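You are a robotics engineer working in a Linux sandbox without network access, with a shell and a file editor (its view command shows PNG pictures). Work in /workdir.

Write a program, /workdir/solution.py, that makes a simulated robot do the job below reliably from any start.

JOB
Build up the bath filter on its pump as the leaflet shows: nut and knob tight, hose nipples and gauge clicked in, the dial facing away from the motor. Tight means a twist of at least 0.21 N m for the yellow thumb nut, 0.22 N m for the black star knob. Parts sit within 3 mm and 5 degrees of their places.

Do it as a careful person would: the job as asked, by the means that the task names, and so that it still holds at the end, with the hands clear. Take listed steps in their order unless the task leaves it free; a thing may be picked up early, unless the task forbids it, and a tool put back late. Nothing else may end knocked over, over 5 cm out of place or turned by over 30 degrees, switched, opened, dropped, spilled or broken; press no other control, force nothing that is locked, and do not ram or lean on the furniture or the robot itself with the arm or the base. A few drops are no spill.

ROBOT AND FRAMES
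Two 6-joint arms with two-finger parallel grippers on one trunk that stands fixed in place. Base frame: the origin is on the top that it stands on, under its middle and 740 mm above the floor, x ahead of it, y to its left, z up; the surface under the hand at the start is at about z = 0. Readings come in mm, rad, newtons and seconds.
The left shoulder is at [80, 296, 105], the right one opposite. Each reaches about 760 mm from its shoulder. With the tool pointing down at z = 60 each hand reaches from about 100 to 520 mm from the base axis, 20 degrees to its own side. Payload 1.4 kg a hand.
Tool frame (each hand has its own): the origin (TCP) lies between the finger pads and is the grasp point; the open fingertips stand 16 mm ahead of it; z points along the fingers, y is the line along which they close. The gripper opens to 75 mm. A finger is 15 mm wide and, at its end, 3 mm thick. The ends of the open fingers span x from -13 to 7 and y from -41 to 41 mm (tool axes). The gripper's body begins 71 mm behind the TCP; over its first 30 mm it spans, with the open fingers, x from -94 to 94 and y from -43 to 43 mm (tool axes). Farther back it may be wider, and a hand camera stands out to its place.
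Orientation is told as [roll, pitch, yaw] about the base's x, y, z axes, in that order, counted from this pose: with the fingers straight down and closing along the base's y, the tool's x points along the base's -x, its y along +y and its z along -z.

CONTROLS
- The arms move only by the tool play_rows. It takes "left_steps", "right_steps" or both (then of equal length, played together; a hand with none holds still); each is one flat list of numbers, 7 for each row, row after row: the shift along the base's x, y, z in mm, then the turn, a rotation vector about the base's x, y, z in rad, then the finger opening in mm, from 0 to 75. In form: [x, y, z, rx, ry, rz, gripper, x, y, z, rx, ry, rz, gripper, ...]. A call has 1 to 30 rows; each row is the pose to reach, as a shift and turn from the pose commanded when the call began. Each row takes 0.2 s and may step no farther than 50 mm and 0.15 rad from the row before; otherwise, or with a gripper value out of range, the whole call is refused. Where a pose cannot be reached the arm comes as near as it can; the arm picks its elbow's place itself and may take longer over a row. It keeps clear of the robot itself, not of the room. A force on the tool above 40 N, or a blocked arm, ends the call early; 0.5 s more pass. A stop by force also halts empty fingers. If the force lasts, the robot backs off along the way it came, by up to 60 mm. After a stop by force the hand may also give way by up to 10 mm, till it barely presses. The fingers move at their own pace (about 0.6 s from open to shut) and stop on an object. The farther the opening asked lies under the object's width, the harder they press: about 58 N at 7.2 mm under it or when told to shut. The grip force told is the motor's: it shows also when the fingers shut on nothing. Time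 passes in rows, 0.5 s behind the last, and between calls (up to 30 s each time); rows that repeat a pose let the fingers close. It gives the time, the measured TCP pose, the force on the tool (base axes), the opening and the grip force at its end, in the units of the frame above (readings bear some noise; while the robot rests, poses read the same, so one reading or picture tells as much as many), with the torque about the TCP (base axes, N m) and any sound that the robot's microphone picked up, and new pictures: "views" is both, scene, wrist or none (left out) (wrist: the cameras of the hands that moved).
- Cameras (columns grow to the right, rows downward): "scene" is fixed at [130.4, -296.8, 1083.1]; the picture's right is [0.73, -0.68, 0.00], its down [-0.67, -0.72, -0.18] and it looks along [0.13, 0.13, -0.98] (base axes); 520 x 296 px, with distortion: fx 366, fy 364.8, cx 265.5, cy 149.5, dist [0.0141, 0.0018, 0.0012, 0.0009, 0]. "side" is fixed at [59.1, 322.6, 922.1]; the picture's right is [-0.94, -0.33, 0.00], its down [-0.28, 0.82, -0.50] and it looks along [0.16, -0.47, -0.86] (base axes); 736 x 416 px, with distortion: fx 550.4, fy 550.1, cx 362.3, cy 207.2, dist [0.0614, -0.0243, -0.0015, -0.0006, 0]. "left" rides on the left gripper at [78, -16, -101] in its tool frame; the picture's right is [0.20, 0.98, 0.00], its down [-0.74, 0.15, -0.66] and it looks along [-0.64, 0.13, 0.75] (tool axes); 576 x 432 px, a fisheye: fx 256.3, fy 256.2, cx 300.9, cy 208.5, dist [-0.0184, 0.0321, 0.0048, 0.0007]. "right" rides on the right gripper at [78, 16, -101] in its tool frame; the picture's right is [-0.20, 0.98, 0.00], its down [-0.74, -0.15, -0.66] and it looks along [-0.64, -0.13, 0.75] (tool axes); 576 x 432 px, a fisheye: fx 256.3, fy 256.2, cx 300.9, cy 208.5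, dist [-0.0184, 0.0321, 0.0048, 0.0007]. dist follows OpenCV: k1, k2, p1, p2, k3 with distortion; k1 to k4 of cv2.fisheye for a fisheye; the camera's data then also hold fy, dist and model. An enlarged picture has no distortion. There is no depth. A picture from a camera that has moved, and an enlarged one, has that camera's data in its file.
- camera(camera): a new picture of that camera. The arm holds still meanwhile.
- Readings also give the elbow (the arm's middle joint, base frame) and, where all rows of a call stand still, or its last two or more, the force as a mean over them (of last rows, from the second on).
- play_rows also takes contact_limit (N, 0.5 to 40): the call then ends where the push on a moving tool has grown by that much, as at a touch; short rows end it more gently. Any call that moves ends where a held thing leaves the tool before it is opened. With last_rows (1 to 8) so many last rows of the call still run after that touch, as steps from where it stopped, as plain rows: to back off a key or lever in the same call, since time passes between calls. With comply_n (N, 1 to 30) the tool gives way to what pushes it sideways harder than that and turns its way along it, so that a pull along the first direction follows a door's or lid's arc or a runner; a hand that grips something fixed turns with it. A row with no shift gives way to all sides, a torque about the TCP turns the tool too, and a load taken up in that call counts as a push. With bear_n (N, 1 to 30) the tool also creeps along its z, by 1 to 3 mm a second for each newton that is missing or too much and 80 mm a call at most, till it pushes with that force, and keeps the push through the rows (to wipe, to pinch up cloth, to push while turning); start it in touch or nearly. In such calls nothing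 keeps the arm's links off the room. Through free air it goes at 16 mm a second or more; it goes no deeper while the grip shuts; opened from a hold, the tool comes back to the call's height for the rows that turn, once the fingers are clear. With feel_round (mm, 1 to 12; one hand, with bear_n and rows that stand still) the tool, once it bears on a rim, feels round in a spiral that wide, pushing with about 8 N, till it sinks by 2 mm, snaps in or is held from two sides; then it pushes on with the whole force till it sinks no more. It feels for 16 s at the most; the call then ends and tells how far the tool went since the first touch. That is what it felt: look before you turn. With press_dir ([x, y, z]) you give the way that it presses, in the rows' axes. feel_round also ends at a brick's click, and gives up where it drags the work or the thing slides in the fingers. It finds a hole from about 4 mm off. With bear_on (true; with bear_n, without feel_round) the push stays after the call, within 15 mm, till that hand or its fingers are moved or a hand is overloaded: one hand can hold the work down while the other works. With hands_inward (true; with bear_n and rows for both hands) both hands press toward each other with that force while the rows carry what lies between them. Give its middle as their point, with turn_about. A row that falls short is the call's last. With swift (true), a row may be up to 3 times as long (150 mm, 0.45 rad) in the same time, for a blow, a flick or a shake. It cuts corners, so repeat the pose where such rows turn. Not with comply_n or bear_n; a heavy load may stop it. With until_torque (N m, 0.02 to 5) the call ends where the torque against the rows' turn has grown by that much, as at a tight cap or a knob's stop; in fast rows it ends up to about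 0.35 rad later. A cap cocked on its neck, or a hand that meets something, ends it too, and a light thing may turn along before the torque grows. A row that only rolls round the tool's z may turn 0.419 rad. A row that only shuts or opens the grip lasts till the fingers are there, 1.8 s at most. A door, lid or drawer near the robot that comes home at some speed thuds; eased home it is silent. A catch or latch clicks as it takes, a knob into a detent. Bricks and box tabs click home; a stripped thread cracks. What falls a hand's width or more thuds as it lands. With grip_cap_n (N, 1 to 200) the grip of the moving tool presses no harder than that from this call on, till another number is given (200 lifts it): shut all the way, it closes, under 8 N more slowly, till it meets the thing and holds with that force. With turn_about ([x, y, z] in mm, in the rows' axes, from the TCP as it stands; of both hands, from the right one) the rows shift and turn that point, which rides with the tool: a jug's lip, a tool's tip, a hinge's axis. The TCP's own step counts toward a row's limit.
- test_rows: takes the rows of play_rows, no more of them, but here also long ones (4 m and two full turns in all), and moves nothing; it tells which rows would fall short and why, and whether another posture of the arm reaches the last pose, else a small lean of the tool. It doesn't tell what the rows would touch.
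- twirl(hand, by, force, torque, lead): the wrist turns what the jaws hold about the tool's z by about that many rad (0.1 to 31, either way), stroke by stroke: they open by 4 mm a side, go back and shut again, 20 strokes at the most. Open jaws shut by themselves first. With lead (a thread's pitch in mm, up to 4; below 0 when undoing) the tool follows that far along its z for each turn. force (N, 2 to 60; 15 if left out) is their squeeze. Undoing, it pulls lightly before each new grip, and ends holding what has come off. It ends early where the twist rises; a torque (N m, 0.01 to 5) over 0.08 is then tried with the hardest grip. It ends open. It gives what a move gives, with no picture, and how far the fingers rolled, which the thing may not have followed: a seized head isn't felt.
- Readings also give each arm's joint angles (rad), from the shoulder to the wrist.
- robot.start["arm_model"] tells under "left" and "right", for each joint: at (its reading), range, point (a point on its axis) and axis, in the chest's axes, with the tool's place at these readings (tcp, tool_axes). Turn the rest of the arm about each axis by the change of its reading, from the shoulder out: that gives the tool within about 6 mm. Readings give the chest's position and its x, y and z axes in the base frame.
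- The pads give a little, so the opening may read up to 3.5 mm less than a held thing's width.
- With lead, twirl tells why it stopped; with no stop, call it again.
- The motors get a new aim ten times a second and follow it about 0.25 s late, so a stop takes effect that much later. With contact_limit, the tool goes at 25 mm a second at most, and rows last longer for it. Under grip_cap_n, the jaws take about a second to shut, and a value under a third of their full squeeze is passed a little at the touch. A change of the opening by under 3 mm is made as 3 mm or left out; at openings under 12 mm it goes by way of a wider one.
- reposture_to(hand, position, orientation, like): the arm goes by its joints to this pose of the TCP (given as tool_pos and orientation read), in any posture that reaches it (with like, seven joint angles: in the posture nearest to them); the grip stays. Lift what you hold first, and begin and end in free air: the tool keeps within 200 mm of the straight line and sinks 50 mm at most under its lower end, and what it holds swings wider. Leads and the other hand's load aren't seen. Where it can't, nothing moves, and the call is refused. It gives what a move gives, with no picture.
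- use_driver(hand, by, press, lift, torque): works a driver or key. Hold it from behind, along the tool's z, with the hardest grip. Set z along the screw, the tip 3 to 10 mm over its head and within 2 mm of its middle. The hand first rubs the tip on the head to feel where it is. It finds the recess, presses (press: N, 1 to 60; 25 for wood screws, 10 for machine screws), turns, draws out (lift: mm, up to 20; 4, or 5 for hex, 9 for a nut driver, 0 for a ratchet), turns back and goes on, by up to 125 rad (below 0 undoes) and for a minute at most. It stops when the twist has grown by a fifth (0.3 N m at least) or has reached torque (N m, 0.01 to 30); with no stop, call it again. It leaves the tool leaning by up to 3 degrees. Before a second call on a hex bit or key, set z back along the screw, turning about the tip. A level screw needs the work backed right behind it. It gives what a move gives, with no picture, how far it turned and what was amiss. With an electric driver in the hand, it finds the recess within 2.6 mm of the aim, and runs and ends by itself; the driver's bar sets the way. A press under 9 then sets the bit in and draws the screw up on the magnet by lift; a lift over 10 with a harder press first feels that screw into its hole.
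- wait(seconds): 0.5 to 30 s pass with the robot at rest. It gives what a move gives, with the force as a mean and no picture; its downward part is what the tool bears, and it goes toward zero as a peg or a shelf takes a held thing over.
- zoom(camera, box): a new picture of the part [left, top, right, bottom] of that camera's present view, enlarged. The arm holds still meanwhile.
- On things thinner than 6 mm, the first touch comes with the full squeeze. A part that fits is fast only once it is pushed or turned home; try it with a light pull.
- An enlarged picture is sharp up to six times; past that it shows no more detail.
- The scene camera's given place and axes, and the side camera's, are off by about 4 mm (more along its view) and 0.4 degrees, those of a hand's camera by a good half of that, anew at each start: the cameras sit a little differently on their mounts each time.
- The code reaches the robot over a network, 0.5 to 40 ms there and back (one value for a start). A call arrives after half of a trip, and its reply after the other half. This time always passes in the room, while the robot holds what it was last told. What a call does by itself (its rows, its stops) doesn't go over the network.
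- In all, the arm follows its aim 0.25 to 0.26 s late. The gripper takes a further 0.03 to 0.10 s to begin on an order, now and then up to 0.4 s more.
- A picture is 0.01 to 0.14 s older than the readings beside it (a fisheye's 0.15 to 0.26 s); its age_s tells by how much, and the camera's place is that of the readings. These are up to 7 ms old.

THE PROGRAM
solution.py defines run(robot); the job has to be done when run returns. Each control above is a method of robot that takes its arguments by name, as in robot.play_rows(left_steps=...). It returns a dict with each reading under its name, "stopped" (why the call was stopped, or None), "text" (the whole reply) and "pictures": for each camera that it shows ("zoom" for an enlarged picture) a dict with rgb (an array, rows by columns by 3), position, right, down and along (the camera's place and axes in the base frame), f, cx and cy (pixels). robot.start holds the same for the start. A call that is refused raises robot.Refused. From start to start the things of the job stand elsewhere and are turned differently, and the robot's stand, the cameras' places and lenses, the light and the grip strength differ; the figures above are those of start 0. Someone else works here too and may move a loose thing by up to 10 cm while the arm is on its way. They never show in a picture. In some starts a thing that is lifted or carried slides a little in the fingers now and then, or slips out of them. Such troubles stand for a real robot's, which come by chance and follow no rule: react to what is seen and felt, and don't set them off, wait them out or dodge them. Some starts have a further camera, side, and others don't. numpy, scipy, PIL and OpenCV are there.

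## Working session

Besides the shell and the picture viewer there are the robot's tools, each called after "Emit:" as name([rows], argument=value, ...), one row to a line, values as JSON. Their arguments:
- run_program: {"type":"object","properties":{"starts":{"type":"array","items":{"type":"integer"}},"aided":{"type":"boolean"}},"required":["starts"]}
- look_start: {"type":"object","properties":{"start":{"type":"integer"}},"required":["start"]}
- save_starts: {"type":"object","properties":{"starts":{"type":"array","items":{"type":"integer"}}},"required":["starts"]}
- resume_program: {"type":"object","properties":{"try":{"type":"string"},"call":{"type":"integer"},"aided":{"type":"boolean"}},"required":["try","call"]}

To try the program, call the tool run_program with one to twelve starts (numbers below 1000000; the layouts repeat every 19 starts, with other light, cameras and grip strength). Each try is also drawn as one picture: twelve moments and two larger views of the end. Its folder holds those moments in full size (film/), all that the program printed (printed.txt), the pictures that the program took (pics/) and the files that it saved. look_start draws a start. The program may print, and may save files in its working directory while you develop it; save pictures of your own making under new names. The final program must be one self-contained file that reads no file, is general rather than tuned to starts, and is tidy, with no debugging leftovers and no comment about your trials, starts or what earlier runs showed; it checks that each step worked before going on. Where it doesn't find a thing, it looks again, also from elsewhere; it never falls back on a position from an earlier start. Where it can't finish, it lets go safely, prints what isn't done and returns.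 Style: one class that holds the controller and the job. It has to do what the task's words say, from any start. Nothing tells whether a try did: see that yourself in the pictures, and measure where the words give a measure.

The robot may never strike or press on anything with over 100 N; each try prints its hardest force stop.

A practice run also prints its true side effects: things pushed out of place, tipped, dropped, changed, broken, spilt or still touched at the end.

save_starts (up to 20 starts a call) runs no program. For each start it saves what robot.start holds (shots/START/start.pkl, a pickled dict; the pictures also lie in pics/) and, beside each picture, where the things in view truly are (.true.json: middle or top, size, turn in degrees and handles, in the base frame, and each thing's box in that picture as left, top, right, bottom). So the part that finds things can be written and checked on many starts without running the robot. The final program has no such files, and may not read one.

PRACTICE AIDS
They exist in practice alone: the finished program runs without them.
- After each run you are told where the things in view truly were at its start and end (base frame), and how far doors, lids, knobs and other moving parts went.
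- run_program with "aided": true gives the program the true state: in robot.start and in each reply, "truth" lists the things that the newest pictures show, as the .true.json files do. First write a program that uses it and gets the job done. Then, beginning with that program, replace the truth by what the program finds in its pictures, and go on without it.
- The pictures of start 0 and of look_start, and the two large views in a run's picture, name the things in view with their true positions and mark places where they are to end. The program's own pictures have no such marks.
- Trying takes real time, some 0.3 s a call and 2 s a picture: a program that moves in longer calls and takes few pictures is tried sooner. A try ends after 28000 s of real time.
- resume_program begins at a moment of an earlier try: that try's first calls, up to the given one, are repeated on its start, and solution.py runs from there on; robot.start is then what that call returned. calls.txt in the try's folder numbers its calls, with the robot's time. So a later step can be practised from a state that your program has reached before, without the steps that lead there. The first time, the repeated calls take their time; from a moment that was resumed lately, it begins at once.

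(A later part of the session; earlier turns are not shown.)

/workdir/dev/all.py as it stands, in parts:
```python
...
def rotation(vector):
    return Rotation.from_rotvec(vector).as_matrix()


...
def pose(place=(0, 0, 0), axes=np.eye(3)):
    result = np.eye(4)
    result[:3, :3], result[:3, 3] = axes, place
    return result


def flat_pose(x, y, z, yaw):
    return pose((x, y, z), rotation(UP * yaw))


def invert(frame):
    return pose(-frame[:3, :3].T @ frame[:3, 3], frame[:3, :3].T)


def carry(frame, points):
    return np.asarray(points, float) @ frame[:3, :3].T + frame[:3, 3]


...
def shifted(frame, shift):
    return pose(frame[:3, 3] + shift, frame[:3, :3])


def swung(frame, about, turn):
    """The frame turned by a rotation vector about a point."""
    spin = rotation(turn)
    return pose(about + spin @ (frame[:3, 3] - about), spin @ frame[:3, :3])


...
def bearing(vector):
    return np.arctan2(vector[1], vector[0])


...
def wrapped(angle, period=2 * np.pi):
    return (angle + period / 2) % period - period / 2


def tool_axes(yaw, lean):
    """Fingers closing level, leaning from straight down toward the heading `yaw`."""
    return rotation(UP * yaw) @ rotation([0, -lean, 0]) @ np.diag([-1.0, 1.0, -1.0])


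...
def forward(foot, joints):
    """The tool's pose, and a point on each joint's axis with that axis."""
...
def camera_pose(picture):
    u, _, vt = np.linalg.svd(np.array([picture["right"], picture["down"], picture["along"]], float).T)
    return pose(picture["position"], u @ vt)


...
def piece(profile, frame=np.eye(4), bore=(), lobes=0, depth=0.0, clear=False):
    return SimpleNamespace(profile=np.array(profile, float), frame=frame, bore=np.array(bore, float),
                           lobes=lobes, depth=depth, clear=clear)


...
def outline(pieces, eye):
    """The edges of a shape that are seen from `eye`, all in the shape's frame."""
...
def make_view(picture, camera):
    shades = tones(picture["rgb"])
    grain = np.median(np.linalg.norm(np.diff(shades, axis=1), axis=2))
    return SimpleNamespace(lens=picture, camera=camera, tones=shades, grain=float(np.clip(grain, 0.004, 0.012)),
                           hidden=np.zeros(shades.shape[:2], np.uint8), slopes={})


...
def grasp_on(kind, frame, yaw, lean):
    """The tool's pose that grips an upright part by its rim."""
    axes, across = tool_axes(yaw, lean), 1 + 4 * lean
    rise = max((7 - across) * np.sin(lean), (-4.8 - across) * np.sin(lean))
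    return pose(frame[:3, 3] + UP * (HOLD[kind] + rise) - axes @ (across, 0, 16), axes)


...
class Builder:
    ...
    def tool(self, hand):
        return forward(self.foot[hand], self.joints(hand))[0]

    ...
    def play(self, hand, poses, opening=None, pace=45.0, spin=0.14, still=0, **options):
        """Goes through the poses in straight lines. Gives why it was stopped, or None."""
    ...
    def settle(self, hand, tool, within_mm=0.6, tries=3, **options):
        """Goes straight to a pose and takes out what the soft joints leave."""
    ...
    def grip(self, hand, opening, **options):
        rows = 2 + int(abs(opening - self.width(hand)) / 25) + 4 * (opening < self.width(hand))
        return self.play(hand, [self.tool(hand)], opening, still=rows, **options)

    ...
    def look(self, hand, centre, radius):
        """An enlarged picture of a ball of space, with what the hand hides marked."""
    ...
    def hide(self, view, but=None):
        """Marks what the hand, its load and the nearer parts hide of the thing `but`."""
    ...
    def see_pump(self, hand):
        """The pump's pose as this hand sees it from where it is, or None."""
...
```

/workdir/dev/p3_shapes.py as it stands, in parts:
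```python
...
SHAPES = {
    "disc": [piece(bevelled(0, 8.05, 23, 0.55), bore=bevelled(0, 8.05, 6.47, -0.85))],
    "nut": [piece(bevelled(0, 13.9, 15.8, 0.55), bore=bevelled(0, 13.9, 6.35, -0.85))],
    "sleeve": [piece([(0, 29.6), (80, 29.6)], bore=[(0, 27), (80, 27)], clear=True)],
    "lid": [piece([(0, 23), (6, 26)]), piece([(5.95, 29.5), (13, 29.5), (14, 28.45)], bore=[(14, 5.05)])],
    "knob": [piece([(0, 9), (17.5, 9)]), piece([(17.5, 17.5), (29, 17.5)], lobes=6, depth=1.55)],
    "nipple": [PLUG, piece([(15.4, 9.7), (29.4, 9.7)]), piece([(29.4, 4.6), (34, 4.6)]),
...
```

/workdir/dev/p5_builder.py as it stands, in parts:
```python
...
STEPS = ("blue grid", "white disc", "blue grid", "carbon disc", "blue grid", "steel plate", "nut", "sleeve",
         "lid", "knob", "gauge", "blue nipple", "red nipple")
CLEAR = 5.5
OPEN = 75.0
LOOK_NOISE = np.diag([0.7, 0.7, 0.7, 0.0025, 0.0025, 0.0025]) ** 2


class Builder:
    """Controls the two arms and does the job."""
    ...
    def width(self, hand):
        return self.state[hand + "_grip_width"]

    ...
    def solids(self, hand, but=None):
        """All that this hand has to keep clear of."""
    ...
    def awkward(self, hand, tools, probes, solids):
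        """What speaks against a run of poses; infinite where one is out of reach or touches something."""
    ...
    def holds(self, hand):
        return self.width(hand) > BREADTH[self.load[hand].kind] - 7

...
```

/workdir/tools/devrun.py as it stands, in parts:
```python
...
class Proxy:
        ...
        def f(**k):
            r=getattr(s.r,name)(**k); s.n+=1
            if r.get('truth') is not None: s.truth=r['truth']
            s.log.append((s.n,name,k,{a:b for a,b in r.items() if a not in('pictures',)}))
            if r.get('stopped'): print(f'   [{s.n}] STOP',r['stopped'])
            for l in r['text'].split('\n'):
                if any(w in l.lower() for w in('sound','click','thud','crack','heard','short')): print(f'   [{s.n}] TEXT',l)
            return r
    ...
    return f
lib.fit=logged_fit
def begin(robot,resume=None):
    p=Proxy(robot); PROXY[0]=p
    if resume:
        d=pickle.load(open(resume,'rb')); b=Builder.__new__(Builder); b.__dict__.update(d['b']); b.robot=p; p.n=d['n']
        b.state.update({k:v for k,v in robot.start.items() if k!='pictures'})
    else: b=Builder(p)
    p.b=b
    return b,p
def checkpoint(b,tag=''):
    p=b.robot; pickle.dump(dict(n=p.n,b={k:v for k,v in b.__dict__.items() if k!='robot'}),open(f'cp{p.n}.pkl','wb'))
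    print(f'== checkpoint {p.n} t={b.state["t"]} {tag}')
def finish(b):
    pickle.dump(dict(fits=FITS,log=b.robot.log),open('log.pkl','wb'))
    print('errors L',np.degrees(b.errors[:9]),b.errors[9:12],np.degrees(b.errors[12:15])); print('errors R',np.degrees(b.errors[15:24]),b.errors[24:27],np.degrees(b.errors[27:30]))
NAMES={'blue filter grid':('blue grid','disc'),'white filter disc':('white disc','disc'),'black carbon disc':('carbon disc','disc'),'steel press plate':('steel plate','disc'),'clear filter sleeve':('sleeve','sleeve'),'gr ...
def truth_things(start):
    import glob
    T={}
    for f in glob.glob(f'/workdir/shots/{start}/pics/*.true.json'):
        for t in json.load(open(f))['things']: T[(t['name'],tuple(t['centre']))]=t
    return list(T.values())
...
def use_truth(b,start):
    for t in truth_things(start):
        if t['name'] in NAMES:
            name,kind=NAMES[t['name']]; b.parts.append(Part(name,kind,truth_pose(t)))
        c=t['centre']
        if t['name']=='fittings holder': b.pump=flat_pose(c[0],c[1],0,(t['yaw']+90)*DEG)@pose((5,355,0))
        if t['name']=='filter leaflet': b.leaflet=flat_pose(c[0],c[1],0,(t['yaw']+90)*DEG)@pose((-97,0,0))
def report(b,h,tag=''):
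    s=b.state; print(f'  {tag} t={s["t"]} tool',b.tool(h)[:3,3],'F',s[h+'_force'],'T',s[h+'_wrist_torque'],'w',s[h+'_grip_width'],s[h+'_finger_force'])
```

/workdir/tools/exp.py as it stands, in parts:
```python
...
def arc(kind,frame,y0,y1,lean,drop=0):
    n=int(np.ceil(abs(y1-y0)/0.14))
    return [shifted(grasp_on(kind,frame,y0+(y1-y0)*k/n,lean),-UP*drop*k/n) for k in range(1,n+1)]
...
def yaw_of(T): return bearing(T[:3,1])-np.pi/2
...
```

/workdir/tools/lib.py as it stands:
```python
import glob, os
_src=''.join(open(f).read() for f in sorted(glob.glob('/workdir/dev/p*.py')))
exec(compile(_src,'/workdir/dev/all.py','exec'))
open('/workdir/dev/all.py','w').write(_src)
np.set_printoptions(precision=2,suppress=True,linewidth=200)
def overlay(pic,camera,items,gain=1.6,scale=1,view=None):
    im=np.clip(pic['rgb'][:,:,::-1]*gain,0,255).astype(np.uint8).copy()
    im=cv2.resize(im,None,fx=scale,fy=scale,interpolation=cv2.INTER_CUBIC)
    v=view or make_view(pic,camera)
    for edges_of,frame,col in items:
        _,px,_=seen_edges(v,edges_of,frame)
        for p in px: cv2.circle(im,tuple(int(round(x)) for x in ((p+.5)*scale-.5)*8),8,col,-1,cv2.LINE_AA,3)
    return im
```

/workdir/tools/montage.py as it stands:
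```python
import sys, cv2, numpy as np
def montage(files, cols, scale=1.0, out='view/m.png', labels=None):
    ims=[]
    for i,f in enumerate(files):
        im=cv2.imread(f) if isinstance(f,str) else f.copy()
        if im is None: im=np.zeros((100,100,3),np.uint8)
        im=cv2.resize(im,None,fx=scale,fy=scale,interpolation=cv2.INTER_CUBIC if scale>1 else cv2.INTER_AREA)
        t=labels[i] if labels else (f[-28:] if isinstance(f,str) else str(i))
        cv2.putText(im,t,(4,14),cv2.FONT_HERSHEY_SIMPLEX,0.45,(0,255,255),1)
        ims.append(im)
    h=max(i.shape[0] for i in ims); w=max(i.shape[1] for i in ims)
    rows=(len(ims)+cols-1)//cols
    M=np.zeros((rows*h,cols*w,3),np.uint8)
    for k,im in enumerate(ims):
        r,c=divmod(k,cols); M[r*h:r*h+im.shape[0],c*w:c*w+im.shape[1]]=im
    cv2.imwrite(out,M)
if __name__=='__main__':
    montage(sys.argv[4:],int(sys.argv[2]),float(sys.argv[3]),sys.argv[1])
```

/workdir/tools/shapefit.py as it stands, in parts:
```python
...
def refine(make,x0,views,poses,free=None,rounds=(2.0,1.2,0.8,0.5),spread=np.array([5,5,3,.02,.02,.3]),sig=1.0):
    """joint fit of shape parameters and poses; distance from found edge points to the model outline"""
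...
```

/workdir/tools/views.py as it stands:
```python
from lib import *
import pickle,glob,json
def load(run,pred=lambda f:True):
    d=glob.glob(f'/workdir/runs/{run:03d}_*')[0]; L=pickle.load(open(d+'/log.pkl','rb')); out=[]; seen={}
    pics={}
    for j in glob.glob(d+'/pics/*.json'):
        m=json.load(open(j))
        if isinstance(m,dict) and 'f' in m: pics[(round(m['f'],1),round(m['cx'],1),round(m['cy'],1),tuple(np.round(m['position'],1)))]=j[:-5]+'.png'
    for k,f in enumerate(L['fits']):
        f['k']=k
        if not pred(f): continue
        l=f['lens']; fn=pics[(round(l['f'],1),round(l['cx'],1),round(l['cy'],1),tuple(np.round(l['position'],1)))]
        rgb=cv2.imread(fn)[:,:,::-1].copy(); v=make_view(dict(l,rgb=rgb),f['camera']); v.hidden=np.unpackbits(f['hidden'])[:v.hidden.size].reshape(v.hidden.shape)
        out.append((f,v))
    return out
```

Emit:
resume_program(try="015_start12", call=380)

```text
start 12: the program ran to its end; ended at 597 s after 23 calls; force stops 0; side effects: none; picture: runs/016_start12/film.png
truly, at the start (base frame, mm): blue filter grid middle [317.0, 189.0, 4.0], turned 49.0 degrees; white filter disc middle [234.0, 88.0, 4.0], turned 102.0 degrees; blue filter grid middle [91.0, -128.0, 4.0], turned 2.0 degrees; black carbon disc middle [365.0, 1.0, 4.0], turned 90.0 degrees; blue filter grid middle [193.0, -38.0, 4.0], turned 47.0 degrees; steel press plate middle [189.0, -165.0, 4.0], turned -141.0 degrees; clear filter sleeve middle [422.0, -277.0, 40.0], turned 170.0 degrees; grey filter lid middle [340.0, -349.0, 7.0], turned 2.0 degrees; yellow thumb nut middle [100.0, -484.0, 7.0], turned 107.0 degrees; black star knob middle [162.0, -394.0, 15.0], turned -65.0 degrees; red hose nipple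 middle [416.0, -401.0, 9.0], turned 67.0 degrees; blue hose nipple middle [214.0, -252.0, 9.0], turned 175.0 degrees; pressure gauge middle [527.0, -516.0, 10.0], turned -72.0 degrees; filter leaflet middle [575.0, -175.0, 133.0], turned -88.0 degrees; fittings holder middle [278.0, -555.0, 12.0], turned -90.0 degrees; green lens middle [328.0, -713.0, 23.0], turned -90.0 degrees
truly, at the end (base frame, mm): blue filter grid middle [282.0, -200.0, 92.0], turned 12.0 degrees; white filter disc middle [283.0, -200.0, 68.0], turned 61.0 degrees; blue filter grid middle [282.0, -201.0, 76.0], turned -29.0 degrees; black carbon disc middle [282.0, -200.0, 84.0], turned 70.0 degrees; blue filter grid middle [284.0, -200.0, 60.0], turned 9.0 degrees; steel press plate middle [283.0, -201.0, 100.0], turned -102.0 degrees; clear filter sleeve middle [283.0, -200.0, 90.0], turned -170.0 degrees; grey filter lid middle [283.0, -200.0, 131.0], turned 48.0 degrees; yellow thumb nut middle [283.0, -200.0, 111.0], turned 162.0 degrees; black star knob middle [283.0, -200.0, 160.0], turned 39.0 degrees; red hose nipple middle [416.0, -401.0, 9.0], turned 67.0 degrees; blue hose nipple middle [214.0, -252.0, 9.0], turned 175.0 degrees; pressure gauge middle [527.0, -516.0, 10.0], turned -72.0 degrees; filter leaflet middle [575.0, -175.0, 133.0], turned -88.0 degrees; fittings holder middle [278.0, -555.0, 12.0], turned -90.0 degrees
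32.6 20.7
     rel [  0.22   0.86 149.59] tilt [-0.1  -0.22]
  z=147 t=585.3 tool [ 276.18 -200.07  176.47] F [0.8, -0.4, 2.8] T [0.0, -0.01, 0.08] w 32.6 20.8
     rel [  2.08   1.7  146.56] tilt [-0.36 -0.05]
  z=145 t=586.6 tool [ 276.37 -201.33  175.56] F [2.5, 0.9, 1.5] T [-0.02, 0.02, 0.02] w 32.6 20.8
     rel [  2.37   0.48 145.67] tilt [-0.52 -0.13]
  z=143 t=587.9 tool [ 277.19 -200.35  173.54] F [0.4, -0.6, -2.0] T [0.13, -0.02, 0.02] w 32.6 20.8
     rel [  3.27   1.56 143.67] tilt [-0.73 -0.24]
   [393] fit3 see_load knob step [ 1.16  0.45 -0.71] [-0.88  2.22  0.67] sup 0.80 n 77 sur 2.2
== checkpoint 394 t=589.4 knob set
[(-80, np.float64(4.2)), (-60, np.float64(1.1)), (-40, np.float64(0.1)), (-20, 0.0), (0, 0.0), (20, 0.0), (40, np.float64(0.1)), (60, np.float64(1.2)), (80, np.float64(4.3)), (-80, inf), (-60, np.float64(0.7)), (-40, 0.0), (-20, 0.0), (0, 0.0), (20, 0.0), (40, 0.0), (60, np.float64(0.7)), (80, inf), (-80, inf), (-60, np.float64(0.5)), (-40, 0.0), (-20, 0.0), (0, 0.0), (20, 0.0), (40, 0.0), (60, np.float64(0.5)), (80, inf)]
   [396] fit4 see_pump  step [ 0.41 -0.4   0.5 ] [ 0.04 -0.01 -0.13] sup 0.98 n 226 sur 1.4
    on rod [  4.11   1.34 141.58]
[(-80, np.float64(4.2)), (-60, np.float64(1.1)), (-40, np.float64(0.1)), (-20, 0.0), (0, 0.0), (20, 0.0), (40, np.float64(0.1)), (60, np.float64(1.2)), (80, np.float64(4.3)), (-80, inf), (-60, np.float64(0.7)), (-40, 0.0), (-20, 0.0), (0, 0.0), (20, 0.0), (40, 0.0), (60, np.float64(0.7)), (80, inf), (-80, inf), (-60, np.float64(0.5)), (-40, 0.0), (-20, 0.0), (0, 0.0), (20, 0.0), (40, 0.0), (60, np.float64(0.5)), (80, inf)]
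   [399] fit5 see_pump  step [ 0.34 -0.22 -0.1 ] [ 0.01  0.03 -0.01] sup 0.98 n 138 sur 0.6
    on rod [  2.71   3.09 141.52]
[(-80, np.float64(4.2)), (-60, np.float64(1.1)), (-40, np.float64(0.1)), (-20, 0.0), (0, 0.0), (20, 0.0), (40, np.float64(0.1)), (60, np.float64(1.2)), (80, np.float64(4.3)), (-80, inf), (-60, np.float64(0.7)), (-40, 0.0), (-20, 0.0), (0, 0.0), (20, 0.0), (40, 0.0), (60, np.float64(0.7)), (80, inf), (-80, inf), (-60, np.float64(0.5)), (-40, 0.0), (-20, 0.0), (0, 0.0), (20, 0.0), (40, 0.0), (60, np.float64(0.5)), (80, inf)]
   [402] fit6 see_pump  step [0.34 0.51 0.38] [-0.05 -0.06  0.09] sup 0.99 n 226 sur 1.3
    on rod [  3.69  -1.07 141.82]
== checkpoint 403 t=596.3 knob seen
errors L [0. 0. 0. 0. 0. 0. 0. 0. 0.] [0. 0. 0.] [0. 0. 0.]
errors R [-0.9   0.29  0.38  1.66 -1.45 -0.26 -0.01 -0.1   0.2 ] [ 3.23  0.19 -2.29] [-0.04 -0.11  0.06]
```

```bash
cd /workdir; export OMP_NUM_THREADS=1 OPENBLAS_NUM_THREADS=1; cat > /tmp/m7.py <<'E'
import sys; sys.path.insert(0,'/workdir/tools')
from views import *
from shapefit import refine
from montage import montage
import pickle,glob,json
d='/workdir/runs/016_start12'
L=pickle.load(open(d+'/log.pkl','rb'))
print([(f['n'],f['who']) for f in L['fits']])
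print(sorted(os.listdir(d+'/pics')))
E
python3 /tmp/m7.py; grep -n "def see_on_rod" -A4 tools/exp.py
```

```text
[(382, 'see_pump'), (383, 'see_load'), (386, 'see_pump'), (393, 'see_load'), (396, 'see_pump'), (399, 'see_pump'), (402, 'see_pump')]
['437_zoom.json', '437_zoom.png', '439_zoom.json', '439_zoom.png', '440_zoom.json', '440_zoom.png', '443_zoom.json', '443_zoom.png', '450_zoom.json', '450_zoom.png', '454_zoom.json', '454_zoom.png', '455_zoom.json', '455_zoom.png', '457_zoom.json', '457_zoom.png', '458_zoom.json', '458_zoom.png', '460_zoom.json', '460_zoom.png', '461_zoom.json', '461_zoom.png']
33:def see_on_rod(b,h,part,pump,dz=3):
34-    view=b.look(h,carry(part.pose,UP*MIDDLE[part.kind]),SIZE[part.kind]+12); b.hide(view,part)
35-    f=fit(view,lambda e:outline(SHAPES[part.kind],e),part.pose,np.diag([.7,.7,dz,.01,.01,.001 if part.kind!='knob' else .5])**2,search=2*dz)
36-    print('    on rod',(invert(pump)@f.pose)[:3,3]); return f
37-def yaw_of(T): return bearing(T[:3,1])-np.pi/2
```

```bash
cd /workdir; export OMP_NUM_THREADS=1 OPENBLAS_NUM_THREADS=1; sed -i 's/^lib.fit=logged_fit/lib.fit=fit=logged_fit/' tools/devrun.py; cat > /tmp/m7.py <<'E'
import sys; sys.path.insert(0,'/workdir/tools')
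from views import *
from shapefit import refine
from montage import montage
import pickle,glob,json
d='/workdir/runs/016_start12'
L=pickle.load(open(d+'/log.pkl','rb'))
V=[]
for f,k in zip(L['fits'][4:],(455,458,461)):
    m=json.load(open(f'{d}/pics/{k}_zoom.json')); m['rgb']=cv2.imread(f'{d}/pics/{k}_zoom.png')[:,:,::-1].copy()
    V.append(make_view(m,invert(f['pose'])@f['camera']@invert(camera_pose(f['lens']))@camera_pose(m)))
def make(x):
    return [piece([(0,x[0]),(x[1],x[0])]),piece([(x[1],x[2]),(x[3],x[2]),(x[3]+x[5],x[2]-x[6])],lobes=6,depth=x[4])]
x0=[8.7,17,17,27,1.5,1.2,1.0]
P=[]
for v in V:
    fs=[fit(v,lambda e:outline(make(x0),e),flat_pose(0,0,145.5,a*DEG),np.diag([.3,.3,1,.01,.01,.2])**2,search=2) for a in range(0,60,10)]
    f=max(fs,key=lambda f:f.support); print(f.support,f.pose[:3,3],np.degrees(bearing(f.pose[:3,0]))); P.append(flat_pose(0,0,145.5,bearing(f.pose[:3,0])))
x,P=refine(make,x0,V,P,rounds=(1,.8,.5,.3,.3),spread=np.array([.03,.03,.03,.001,.001,.1]),sig=np.array([1,1,1,1,1,.3,.3]))
print(x,[p[:3,3] for p in P])
ims=[overlay(v.lens,v.camera,[(lambda eye:outline(make(x),eye),p,(0,255,0))]) for v,p in zip(V,P)]
montage(ims,3,1.0,'/workdir/view/m.png')
E
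python3 /tmp/m7.py
```

```text
0.7835682034492493 [ -0.17  -0.07 145.84] 9.012176609854787
0.6888241767883301 [  0.08  -0.35 145.76] 8.438460476485591
0.7747739553451538 [ -0.12   0.2  145.73] 8.322976961115556
[ 8.9  17.26 16.92 26.94  1.47  1.24  0.88] [array([  0.26,   0.01, 145.63]), array([  0.31,   0.04, 145.54]), array([  0.26,   0.01, 145.51])]
```

View /workdir/view/m.png

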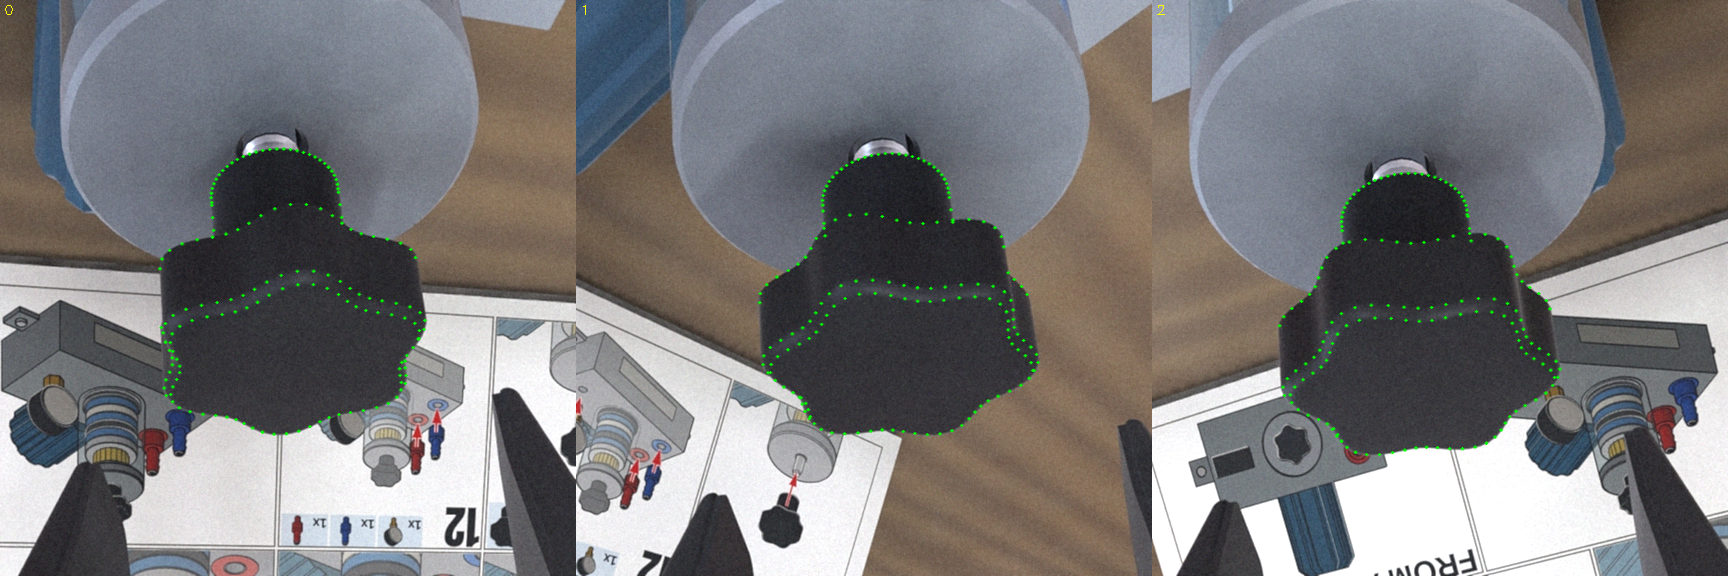

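```bash
cd /workdir; python3 - <<'E'
s=open('dev/p3_shapes.py').read()
s=s.replace('''"knob": [piece([(0, 9), (17.5, 9)]), piece([(17.5, 17.5), (29, 17.5)], lobes=6, depth=1.55)],''','''"knob": [piece([(0, 8.9), (17.3, 8.9)]), piece([(17.3, 16.93), (27, 16.93), (28.2, 16.05)], lobes=6, depth=1.47)],''')
open('dev/p3_shapes.py','w').write(s)
E
cat > solution.py <<'E'
import sys; sys.path.insert(0,'/workdir/tools')
from exp import *
def run(robot):
    b,p=begin(robot,'/workdir/runs/016_start12/cp403.pkl'); h='right'
    try:
        part=[q for q in b.parts if q.name=='knob'][0]
        mid=bearing(b.pump[:3,3]-b.foot[h]); lean=22*DEG; z=145.6; hi,lo=mid+65*DEG,mid-65*DEG
        pump=b.pump; base=lambda: pose(carry(pump,(0,0,z)))
        b.play(h,[shifted(t,UP*25) for t in arc('knob',base(),yaw_of(b.tool(h)),hi,lean)],48)
        for k in range(22):
            b.settle(h,grasp_on('knob',base(),hi,lean),1.5,tries=1)
            if k%3==0:
                pump=b.see_pump(h); part.pose=base(); 
                view=b.look(h,carry(part.pose,UP*20),38); b.hide(view,part)
                f=max((fit(view,lambda e:outline(SHAPES['knob'],e),part.pose@flat_pose(0,0,0,a*DEG),np.diag([.4,.4,2,.01,.01,.2])**2,search=3) for a in (0,20,40)),key=lambda f:f.support)
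                z=(invert(pump)@f.pose)[2,3]; print('height',k,z)
                b.settle(h,grasp_on('knob',base(),hi,lean),1.5,tries=1)
            b.grip(h,0,grip_cap_n=32)
            st=b.play(h,arc('knob',base(),hi,lo,lean,0.45),still=2,until_torque=0.3); report(b,h,f'stroke {k}')
            if st: print('stopped at',np.degrees(hi-yaw_of(b.tool(h)))); break
            z-=0.45
            b.grip(h,48); b.play(h,arc('knob',base(),lo,hi,lean))
        checkpoint(b,'knob stop')
        y=yaw_of(b.tool(h))
        for d in (3,3,3,5,8):
            b.play(h,[swung(b.tool(h),base()[:3,3],-UP*d*DEG)],still=3); report(b,h,f'more {np.degrees(y-yaw_of(b.tool(h))):.1f}')
        checkpoint(b,'knob tight')
        b.grip(h,0,grip_cap_n=200)
        for d in (6,10,12):
            b.play(h,[swung(b.tool(h),base()[:3,3],-UP*d*DEG)],still=3); report(b,h,f'more {np.degrees(y-yaw_of(b.tool(h))):.1f}')
        print(p.log[-1][3].keys())
    finally: finish(b)
E
```

```text
(no output)
```

Emit:
resume_program(try="016_start12", call=403)

```text
start 12: the program ran to its end; ended at 849 s after 111 calls; force stops 0; side effects: bf knob is still touched; picture: runs/017_start12/film.png
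truly, at the start (base frame, mm): blue filter grid middle [317.0, 189.0, 4.0], turned 49.0 degrees; white filter disc middle [234.0, 88.0, 4.0], turned 102.0 degrees; blue filter grid middle [91.0, -128.0, 4.0], turned 2.0 degrees; black carbon disc middle [365.0, 1.0, 4.0], turned 90.0 degrees; blue filter grid middle [193.0, -38.0, 4.0], turned 47.0 degrees; steel press plate middle [189.0, -165.0, 4.0], turned -141.0 degrees; clear filter sleeve middle [422.0, -277.0, 40.0], turned 170.0 degrees; grey filter lid middle [340.0, -349.0, 7.0], turned 2.0 degrees; yellow thumb nut middle [100.0, -484.0, 7.0], turned 107.0 degrees; black star knob middle [162.0, -394.0, 15.0], turned -65.0 degrees; red hose nipple middle [416.0, -401.0, 9.0], turned 67.0 degrees; blue hose nipple middle [214.0, -252.0, 9.0], turned 175.0 degrees; pressure gauge middle [527.0, -516.0, 10.0], turned -72.0 degrees; filter leaflet middle [575.0, -175.0, 133.0], turned -88.0 degrees; fittings holder middle [278.0, -555.0, 12.0], turned -90.0 degrees; green lens middle [328.0, -713.0, 23.0], turned -90.0 degrees
truly, at the end (base frame, mm): blue filter grid middle [282.0, -200.0, 92.0], turned 12.0 degrees; white filter disc middle [283.0, -200.0, 68.0], turned 61.0 degrees; blue filter grid middle [282.0, -201.0, 76.0], turned -29.0 degrees; black carbon disc middle [282.0, -200.0, 84.0], turned 70.0 degrees; blue filter grid middle [284.0, -200.0, 60.0], turned 9.0 degrees; steel press plate middle [283.0, -201.0, 100.0], turned -102.0 degrees; clear filter sleeve middle [283.0, -200.0, 90.0], turned -170.0 degrees; grey filter lid middle [283.0, -200.0, 131.0], turned 48.0 degrees; yellow thumb nut middle [283.0, -200.0, 111.0], turned 162.0 degrees; black star knob middle [283.0,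 -200.0, 152.0], turned -23.0 degrees; red hose nipple middle [416.0, -401.0, 9.0], turned 67.0 degrees; blue hose nipple middle [214.0, -252.0, 9.0], turned 175.0 degrees; pressure gauge middle [527.0, -516.0, 10.0], turned -72.0 degrees; filter leaflet middle [575.0, -175.0, 133.0], turned -88.0 degrees; fittings holder middle [278.0, -555.0, 12.0], turned -90.0 degrees
.9 tool [ 276.29 -197.17  170.77] F [-1.1, -3.8, 0.4] T [0.04, 0.01, -0.03] w 32.1 31.3
  stroke 14 t=806.4 tool [ 276.48 -197.95  170.28] F [-0.7, -2.0, -3.4] T [-0.16, 0.19, 0.0] w 32.3 30.0
   [496] fit20 see_pump  step [ 0.71 -0.34 -0.35] [0.   0.05 0.01] sup 0.93 n 67 sur 1.2
   [497] fit21 <genexpr> knob step [ 0.05  0.08 -0.77] [ 0.5   0.14 -4.06] sup 0.42 n 126 sur 1.1
   [497] fit22 <genexpr> knob step [ 0.41  0.52 -0.27] [ 0.8  -0.9   7.33] sup 0.45 n 126 sur 2.8
   [497] fit23 <genexpr> knob step [0.36 0.23 0.11] [-0.04  0.14 -0.68] sup 0.79 n 124 sur 1.1
height 15 138.5797575567604
  stroke 15 t=821.5 tool [ 276.03 -197.44  169.19] F [-2.2, -3.1, 1.5] T [0.11, -0.09, 0.04] w 32.3 30.3
   [505] STOP stopped in row 15 (right hand): the torque grew by the amount asked; the commanded pose is now the measured one
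  stroke 16 t=835.6 tool [ 275.41 -198.92  169.2 ] F [1.8, 3.1, 2.1] T [-0.19, 0.08, -0.17] w 32.3 29.8
stopped at 103.25381031430555
== checkpoint 505 t=835.6 knob stop
  more 1.0 t=836.9 tool [ 275.41 -198.54  169.13] F [-0.1, -2.4, -0.1] T [0.08, -0.04, 0.21] w 32.3 29.2
  more 3.0 t=838.2 tool [ 275.41 -198.47  169.31] F [0.2, -1.8, -2.5] T [-0.16, 0.04, 0.32] w 32.3 30.0
  more 6.4 t=839.6 tool [ 275.3  -198.09  169.08] F [-0.7, -3.0, -4.3] T [-0.08, 0.04, 0.3] w 32.3 29.8
  more 10.8 t=840.9 tool [ 275.39 -197.73  169.15] F [-1.7, -4.0, -5.4] T [0.05, -0.03, 0.4] w 32.3 30.0
  more 18.1 t=842.2 tool [ 275.67 -197.68  169.02] F [0.1, -3.3, -4.7] T [-0.09, 0.14, 0.56] w 32.3 30.0
== checkpoint 510 t=842.2 knob tight
  more 24.1 t=845.6 tool [ 276.24 -197.86  168.95] F [-1.4, -3.9, -2.5] T [0.2, -0.12, 0.65] w 32.1 52.2
  more 33.0 t=847.2 tool [ 276.32 -197.28  168.74] F [-2.0, -5.2, -2.1] T [0.21, 0.0, 0.8] w 32.1 50.9
  more 43.2 t=848.7 tool [ 276.5  -197.86  168.58] F [0.1, -1.4, -0.8] T [-0.27, 0.49, 1.02] w 32.1 51.8
dict_keys(['stopped', 'text', 't', 'left_tool_pos', 'left_orientation', 'left_force', 'left_mean force', 'left_wrist_torque', 'left_grip_width', 'left_finger_force', 'left_joint angles', 'left_elbow', 'right_tool_pos', 'right_orientation', 'right_force', 'right_mean force', 'right_wrist_torque', 'right_grip_width', 'right_finger_force', 'right_joint angles', 'right_elbow', "right joints allow a turn about the tool's z of", 'chest position', 'chest axes'])
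errors L [0. 0. 0. 0. 0. 0. 0. 0. 0.] [0. 0. 0.] [0. 0. 0.]
errors R [-0.93  0.24  0.36  1.65 -1.48 -0.23 -0.01 -0.09  0.19] [ 3.12  0.32 -2.27] [ 0.   -0.09  0.05]
```

```bash
cd /workdir; grep -v "fit[0-9]" runs/017_start12/printed.txt | cut -c1-170 | head -50
```

```text
height 0 145.30451971707146
  stroke 0 t=609.7 tool [ 276.02 -197.78  176.39] F [-1.4, -3.0, -2.6] T [0.1, -0.08, -0.02] w 32.3 29.0
  stroke 1 t=623.1 tool [ 275.43 -196.98  175.61] F [-1.6, -2.9, -5.2] T [0.16, -0.1, 0.03] w 32.3 29.9
  stroke 2 t=636.8 tool [ 275.34 -196.32  175.03] F [0.1, -4.0, -9.1] T [0.15, -0.07, 0.02] w 32.3 29.3
height 3 143.84580290844346
  stroke 3 t=651.9 tool [ 276.07 -197.15  174.12] F [-0.9, -3.8, -5.4] T [0.13, -0.09, 0.03] w 32.3 29.6
  stroke 4 t=665.8 tool [ 275.97 -197.12  174.16] F [-1.5, -3.4, -3.2] T [-0.16, 0.04, 0.0] w 32.3 29.7
  stroke 5 t=679.5 tool [ 275.67 -196.65  174.5 ] F [-2.8, -4.1, 0.1] T [0.08, 0.0, 0.01] w 32.3 29.7
height 6 142.45325499831694
  stroke 6 t=694.7 tool [ 276.49 -197.89  174.26] F [-2.5, -2.1, 0.2] T [0.0, -0.05, 0.03] w 32.3 29.4
  stroke 7 t=707.9 tool [ 276.19 -197.32  172.85] F [-1.1, -2.0, 1.0] T [0.13, -0.02, 0.04] w 32.3 29.8
  stroke 8 t=721.4 tool [ 276.88 -198.08  172.96] F [-1.5, -1.5, 0.8] T [-0.19, 0.07, -0.02] w 32.3 29.8
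height 9 141.33932954424247
  stroke 9 t=736.5 tool [ 275.44 -197.01  171.99] F [-0.6, -1.6, -4.7] T [0.09, 0.02, 0.01] w 32.3 29.9
  stroke 10 t=750.1 tool [ 275.14 -197.02  172.06] F [-1.4, -1.5, 0.0] T [0.02, 0.07, 0.06] w 32.3 30.1
  stroke 11 t=764.0 tool [ 275.44 -197.01  171.38] F [-1.8, -1.0, 0.2] T [0.03, 0.08, 0.03] w 32.3 29.6
height 12 139.82410563208393
  stroke 12 t=779.0 tool [ 276.19 -197.27  170.85] F [-2.4, -3.3, -5.2] T [0.1, -0.06, 0.03] w 32.3 30.7
  stroke 13 t=792.9 tool [ 276.29 -197.17  170.77] F [-1.1, -3.8, 0.4] T [0.04, 0.01, -0.03] w 32.1 31.3
  stroke 14 t=806.4 tool [ 276.48 -197.95  170.28] F [-0.7, -2.0, -3.4] T [-0.16, 0.19, 0.0] w 32.3 30.0
height 15 138.5797575567604
  stroke 15 t=821.5 tool [ 276.03 -197.44  169.19] F [-2.2, -3.1, 1.5] T [0.11, -0.09, 0.04] w 32.3 30.3
   [505] STOP stopped in row 15 (right hand): the torque grew by the amount asked; the commanded pose is now the measured one
  stroke 16 t=835.6 tool [ 275.41 -198.92  169.2 ] F [1.8, 3.1, 2.1] T [-0.19, 0.08, -0.17] w 32.3 29.8
stopped at 103.25381031430555
== checkpoint 505 t=835.6 knob stop
  more 1.0 t=836.9 tool [ 275.41 -198.54  169.13] F [-0.1, -2.4, -0.1] T [0.08, -0.04, 0.21] w 32.3 29.2
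  more 3.0 t=838.2 tool [ 275.41 -198.47  169.31] F [0.2, -1.8, -2.5] T [-0.16, 0.04, 0.32] w 32.3 30.0
  more 6.4 t=839.6 tool [ 275.3  -198.09  169.08] F [-0.7, -3.0, -4.3] T [-0.08, 0.04, 0.3] w 32.3 29.8
  more 10.8 t=840.9 tool [ 275.39 -197.73  169.15] F [-1.7, -4.0, -5.4] T [0.05, -0.03, 0.4] w 32.3 30.0
  more 18.1 t=842.2 tool [ 275.67 -197.68  169.02] F [0.1, -3.3, -4.7] T [-0.09, 0.14, 0.56] w 32.3 30.0
== checkpoint 510 t=842.2 knob tight
  more 24.1 t=845.6 tool [ 276.24 -197.86  168.95] F [-1.4, -3.9, -2.5] T [0.2, -0.12, 0.65] w 32.1 52.2
  more 33.0 t=847.2 tool [ 276.32 -197.28  168.74] F [-2.0, -5.2, -2.1] T [0.21, 0.0, 0.8] w 32.1 50.9
  more 43.2 t=848.7 tool [ 276.5  -197.86  168.58] F [0.1, -1.4, -0.8] T [-0.27, 0.49, 1.02] w 32.1 51.8
dict_keys(['stopped', 'text', 't', 'left_tool_pos', 'left_orientation', 'left_force', 'left_mean force', 'left_wrist_torque', 'left_grip_width', 'left_finger_force', 'lef
errors L [0. 0. 0. 0. 0. 0. 0. 0. 0.] [0. 0. 0.] [0. 0. 0.]
errors R [-0.93  0.24  0.36  1.65 -1.48 -0.23 -0.01 -0.09  0.19] [ 3.12  0.32 -2.27] [ 0.   -0.09  0.05]
```

```bash
cd /workdir
cat > dev/p4_kinds.py <<'E'


# By kind of part. Height is counted as it lies on the bench, and so is where the fingertips hold it.

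FITTINGS = ("nipple", "gauge")
MIDDLE = {"disc": 4, "nut": 7, "sleeve": 40, "lid": 7, "knob": 20, "nipple": 27, "gauge": 33.4}
SIZE = {"disc": 26, "nut": 19, "sleeve": 52, "lid": 33, "knob": 25, "nipple": 29, "gauge": 38}
HEIGHT = {"disc": 8, "nut": 14, "sleeve": 80, "lid": 14, "knob": 29, "nipple": 19.4, "gauge": 20}
HOLD = {"disc": 1.2, "nut": 3, "sleeve": 45, "lid": 5.5, "knob": 14, "nipple": 1.8, "gauge": 2.5}
BREADTH = {"disc": 46, "nut": 31, "sleeve": 59, "lid": 59, "knob": 34}
SQUEEZE = {"disc": 25, "nut": 25, "sleeve": 20, "lid": 25, "knob": 25, "nipple": 40, "gauge": 40}
SUPPORT = dict.fromkeys(SIZE, 0.25)
OPEN = 75.0


def resting(kind, x, y, yaw=0.0):
    """The pose of a part on the bench. A fitting lies with its plug toward the heading `yaw`."""
    if kind in FITTINGS:
        lying = pose(axes=rotation(UP * np.pi) @ rotation([0, np.pi / 2, 0])) @ pose(-UP * MIDDLE[kind])
        return flat_pose(x, y, HEIGHT[kind] / 2, yaw) @ lying
    return flat_pose(x, y, 0, yaw)


def pinch(point, tips, yaw, lean):
    """The tool's pose that grips across a vertical line through the point, with the fingertips at a height."""
    axes = tool_axes(yaw, lean)
    lowest = max(7 * np.sin(lean), -4.8 * np.sin(lean)) + 16 * np.cos(lean)
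    return pose(np.r_[(point - axes @ (1 + 4 * lean, 0, 16))[:2], tips + lowest], axes)


def grasp(kind, lean, width, at=0.0, turn=0):
    """A way to hold a part: `grip` is the part's pose in the tool's frame."""
    frame = resting(kind, 0, 0)
    tool = pinch(carry(frame, UP * at), HOLD[kind], turn * DEG, lean * DEG)
    return SimpleNamespace(grip=invert(tool) @ frame, width=width, gape=min(width + 18, OPEN), lean=lean)


# Grasps in which a part can be fitted, and those in which it can be carried across the bench

FITTING_LEANS = {"disc": (15, 23, 31), "nut": (15, 23, 31), "sleeve": (30, 38), "lid": (18, 26, 34),
                 "knob": (20, 28, 36)}
CARRYING_LEANS = (0, 15, 30, 38, 45)
TO_FIT = {kind: [grasp(kind, lean, BREADTH[kind]) for lean in leans] for kind, leans in FITTING_LEANS.items()}
TO_FIT["nipple"] = [grasp("nipple", lean, 11, 41) for lean in (32, 40)]
TO_FIT["gauge"] = [grasp("gauge", lean, 40, 46.9) for lean in (28, 33)]
TO_CARRY = {kind: [grasp(kind, lean, width) for lean in CARRYING_LEANS] for kind, width in BREADTH.items()}
TO_CARRY["nipple"] = [grasp("nipple", lean, 19, 22.4, turn) for lean in CARRYING_LEANS for turn in (0, 180)]
TO_CARRY["gauge"] = [grasp("gauge", lean, 40, 46.9, turn + more) for lean in CARRYING_LEANS for turn in (0, 180)
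                     for more in (0, -18, 18)]
E
python3 - <<'E'
s=open('/workdir/dev/p5_builder.py').read()
s=s.replace("OPEN = 75.0\n","")
s=s.replace('''        return self.width(hand) > BREADTH[self.load[hand].kind] - 7''','''        return abs(self.width(hand) - self.load[hand].width) < 4''')
open('/workdir/dev/p5_builder.py','w').write(s)
E
cat > dev/p6_job.py <<'E'

    # Planning

    def easiest(self, hand, frame, kind, way, rises, solids, turns=TURNS):
        """The cost and the turn about the vertical at which a part is easiest to hold at a place."""
        tool, about = frame @ invert(way.grip), carry(frame, UP * MIDDLE[kind])
        probes = self.probes(hand, way.gape)
        outward = bearing(about - self.foot[hand])
        sideways = np.abs(wrapped(bearing(tool[:3, 1]) - np.pi / 2 + np.array(turns) - outward))
        best = (np.inf, 0.0)
        for k in np.argsort(sideways):
            if 0.5 * sideways[k] ** 2 < best[0]:
                turned = swung(tool, about, UP * turns[k])
                cost = self.awkward(hand, [shifted(turned, UP * rise) for rise in rises], probes, solids)
                best = min(best, (cost + 0.5 * sideways[k] ** 2, turns[k]))
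        return best

    def plan_pick(self, hand, part, way, frame, solids):
        turns = (0.0,) if part.kind in FITTINGS else TURNS
        return self.easiest(hand, frame, part.kind, way, (0, hover(part.kind)), solids, turns)
E
python3 - <<'E'
s=open('/workdir/dev/p4_kinds.py').read()
s=s.replace('''OPEN = 75.0
''','''OPEN = 75.0
TURNS = np.arange(0, 360, 12) * DEG
''')
s=s.replace('''def pinch(''','''def hover(kind):
    """How far over its grasp the hand stops to look at a part."""
    return HEIGHT[kind] - HOLD[kind] + 25


def pinch(''')
open('/workdir/dev/p4_kinds.py','w').write(s)
E
cat > /tmp/r1.py <<'E'
import sys; sys.path.insert(0,'/workdir/tools')
from devrun import *
class R: pass
def setj(b,h,q):
    T=forward(b.foot[h],np.array(q,float))[0]; b.state[h+'_tool_pos']=T[:3,3]; b.state[h+'_orientation']=Rotation.from_matrix(T[:3,:3]@np.diag([-1.,1,-1])).as_euler('xyz')
for s in range(19):
    r=R(); r.start=pickle.load(open(f'/workdir/shots/{s}/start.pkl','rb')); b=Builder(r); use_truth(b,s)
    for h in HANDS: setj(b,h,[0,-.9,2.1,1.2,0,0])
    out=[]
    allp=list(b.parts)
    print('start',s,'pump',b.pump[:2,3],round(np.degrees(bearing(b.pump[:3,0]))),len(allp),'leaflet' if b.leaflet is not None else '')
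    for part in allp:
        b.parts=[q for q in allp if q is part or (STEPS.index(q.name)>=STEPS.index(part.name) or q.kind in FITTINGS)]
        c={h:min((b.plan_pick(h,part,w,part.pose,b.solids(h,part))[0],w.lean) for w in TO_CARRY[part.kind]) for h in HANDS}
        m=carry(part.pose,UP*MIDDLE[part.kind])
        if min(v[0] for v in c.values())>6:
            print('    ',part.name,m[:2],'r',[round(np.linalg.norm((m-b.foot[h])[:2])) for h in HANDS],'pumpframe',carry(invert(b.pump),m)[:2],c, 'off',[round(np.degrees(wrapped(bearing(-part.pose[:3,2])-bearing(m-b.foot[h])))) for h in HANDS] if part.kind in FITTINGS else '')
E
export OMP_NUM_THREADS=1 OPENBLAS_NUM_THREADS=1; time python3 /tmp/r1.py | sed 's/np.float64//g'
```

```text
start 0 pump [270.51 -82.44] 45 13 leaflet
     lid [ 698. -182.] r [800, 649] pumpframe [ 231.88 -372.68] {'left': (inf, 0), 'right': ((6.385951234760991), 45)} off 
     nut [362. -64.] r [473, 383] pumpframe [ 77.73 -51.65] {'left': (inf, 0), 'right': (inf, 0)} off 
start 1 pump [333. 150.] 0 13 
start 2 pump [ 283. -200.] 0 13 leafletTraceback (most recent call last):
  File "/tmp/r1.py", line 11, in <module>
    print('start',s,'pump',b.pump[:2,3],round(np.degrees(bearing(b.pump[:3,0]))),len(allp),'leaflet' if b.leaflet is not None else '')
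                           ~~~~~~^^^^^^
TypeError: 'NoneType' object is not subscriptable

real	0m12.388s
user	0m11.652s
sys	0m0.625s
```

```bash
cd /workdir; cat > /tmp/r2.py <<'E'
import sys; sys.path.insert(0,'/workdir/tools')
from devrun import *
P=[]
for s in range(19):
    st=pickle.load(open(f'/workdir/shots/{s}/start.pkl','rb')); c=st['pictures']['scene']
    T=truth_things(s); pts=np.array([t['centre'][:2] for t in T if t['name'] in NAMES]); P.append(pts)
    print(s,len(pts),'cam',np.round(c['position']),'f',round(c['f']),'along',np.round(c['along'],2),'mm/px %.1f'%(c['position'][2]/c['f']),'side' in st['pictures'],'L',np.round(st['left_tool_pos']),'R',np.round(st['right_tool_pos']),'x',pts[:,0].min(),pts[:,0].max(),'y',pts[:,1].min(),pts[:,1].max(), np.round(st['arm_model']['right']['point'][0][:2]))
E
python3 /tmp/r2.py
```

```text
0 13 cam [ 130. -297. 1083.] f 366 along [ 0.13  0.13 -0.98] mm/px 3.0 True L [300. 242. 133.] R [ 399. -298.  131.] x 104.0 698.0 y -340.0 155.0 [  60. -300.]
1 13 cam [-136.  304. 1161.] f 361 along [ 0.34 -0.07 -0.94] mm/px 3.2 True L [399. 298. 129.] R [ 398. -298.  131.] x 109.0 489.0 y -201.0 563.0 [  60. -300.]
2 13 cam [ 123. -320. 1171.] f 268 along [ 0.09  0.08 -0.99] mm/px 4.4 True L [400. 298. 118.] R [ 398. -298.  131.] x 49.0 467.0 y -628.0 108.0 [  60. -300.]
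3 13 cam [-212.  169. 1098.] f 398 along [ 0.39  0.01 -0.92] mm/px 2.8 True L [399. 298. 132.] R [ 399. -298.  131.] x 91.0 396.0 y 3.0 598.0 [  60. -300.]
4 13 cam [ 216.   98. 1516.] f 351 along [-0.07 -0.11 -0.99] mm/px 4.3 True L [398. 298. 131.] R [ 399. -298.  131.] x 0.0 377.0 y -548.0 152.0 [  60. -300.]
5 13 cam [-130. -483. 1418.] f 389 along [ 0.22  0.24 -0.94] mm/px 3.6 True L [398. 298. 133.] R [ 398. -298.  131.] x 106.0 402.0 y -537.0 184.0 [  60. -300.]
6 13 cam [ 292. -391. 1513.] f 356 along [ 0.    0.15 -0.99] mm/px 4.2 True L [398. 298. 131.] R [ 400. -298.  130.] x 163.0 474.0 y -617.0 157.0 [  60. -300.]
7 13 cam [ 404. -368. 1163.] f 398 along [-0.04  0.36 -0.93] mm/px 2.9 True L [389. 219. 129.] R [ 399. -298.  125.] x -101.0 768.0 y -117.0 232.0 [  60. -300.]
8 13 cam [ -78.  188. 1479.] f 398 along [ 0.21 -0.04 -0.98] mm/px 3.7 True L [398. 298. 132.] R [ 398. -298.  131.] x 147.0 407.0 y -275.0 537.0 [  60. -300.]
9 13 cam [ -86. -264. 1465.] f 398 along [ 0.22  0.07 -0.97] mm/px 3.7 True L [396. 298. 131.] R [ 399. -298.  130.] x 86.0 491.0 y -536.0 104.0 [  60. -300.]
10 13 cam [  39. -226. 1085.] f 328 along [ 0.13  0.29 -0.95] mm/px 3.3 True L [398. 297. 132.] R [ 397. -298.  131.] x 102.0 461.0 y -189.0 460.0 [  60. -300.]
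11 13 cam [ 126. -217. 1112.] f 283 along [ 0.09  0.07 -0.99] mm/px 3.9 True L [398. 298. 132.] R [ 399. -298.  131.] x 50.0 477.0 y -451.0 108.0 [  60. -300.]
12 13 cam [ -96.  -56. 1130.] f 398 along [ 0.33 -0.06 -0.94] mm/px 2.8 True L [400. 298. 119.] R [ 399. -298.  131.] x 91.0 527.0 y -516.0 189.0 [  60. -300.]
13 13 cam [-101.    9. 1119.] f 361 along [ 0.32  0.16 -0.93] mm/px 3.1 True L [399. 298. 129.] R [ 398. -298.  131.] x 83.0 470.0 y -246.0 608.0 [  60. -300.]
14 13 cam [ -93. -324. 1447.] f 398 along [ 0.28  0.14 -0.95] mm/px 3.6 True L [398. 298. 122.] R [ 400. -298.  130.] x 126.0 479.0 y -475.0 172.0 [  60. -300.]
15 13 cam [ 317.  298. 1574.] f 345 along [-0.08 -0.07 -0.99] mm/px 4.6 True L [396. 298. 132.] R [ 399. -298.  131.] x 134.0 501.0 y -268.0 572.0 [  60. -300.]
16 13 cam [ -59. -124. 1137.] f 306 along [ 0.22  0.24 -0.94] mm/px 3.7 True L [399. 298. 132.] R [ 397. -298.  131.] x -33.0 359.0 y -157.0 567.0 [  60. -300.]
17 13 cam [ -28.  127. 1134.] f 348 along [ 0.34 -0.24 -0.91] mm/px 3.3 True L [398. 298. 132.] R [ 159. -540.  131.] x 62.0 477.0 y -594.0 197.0 [  60. -300.]
18 13 cam [ 351.  286. 1187.] f 257 along [-0.14 -0.15 -0.98] mm/px 4.6 True L [398. 298. 132.] R [ 399. -300.  131.] x 25.0 505.0 y -202.0 654.0 [  60. -300.]
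```

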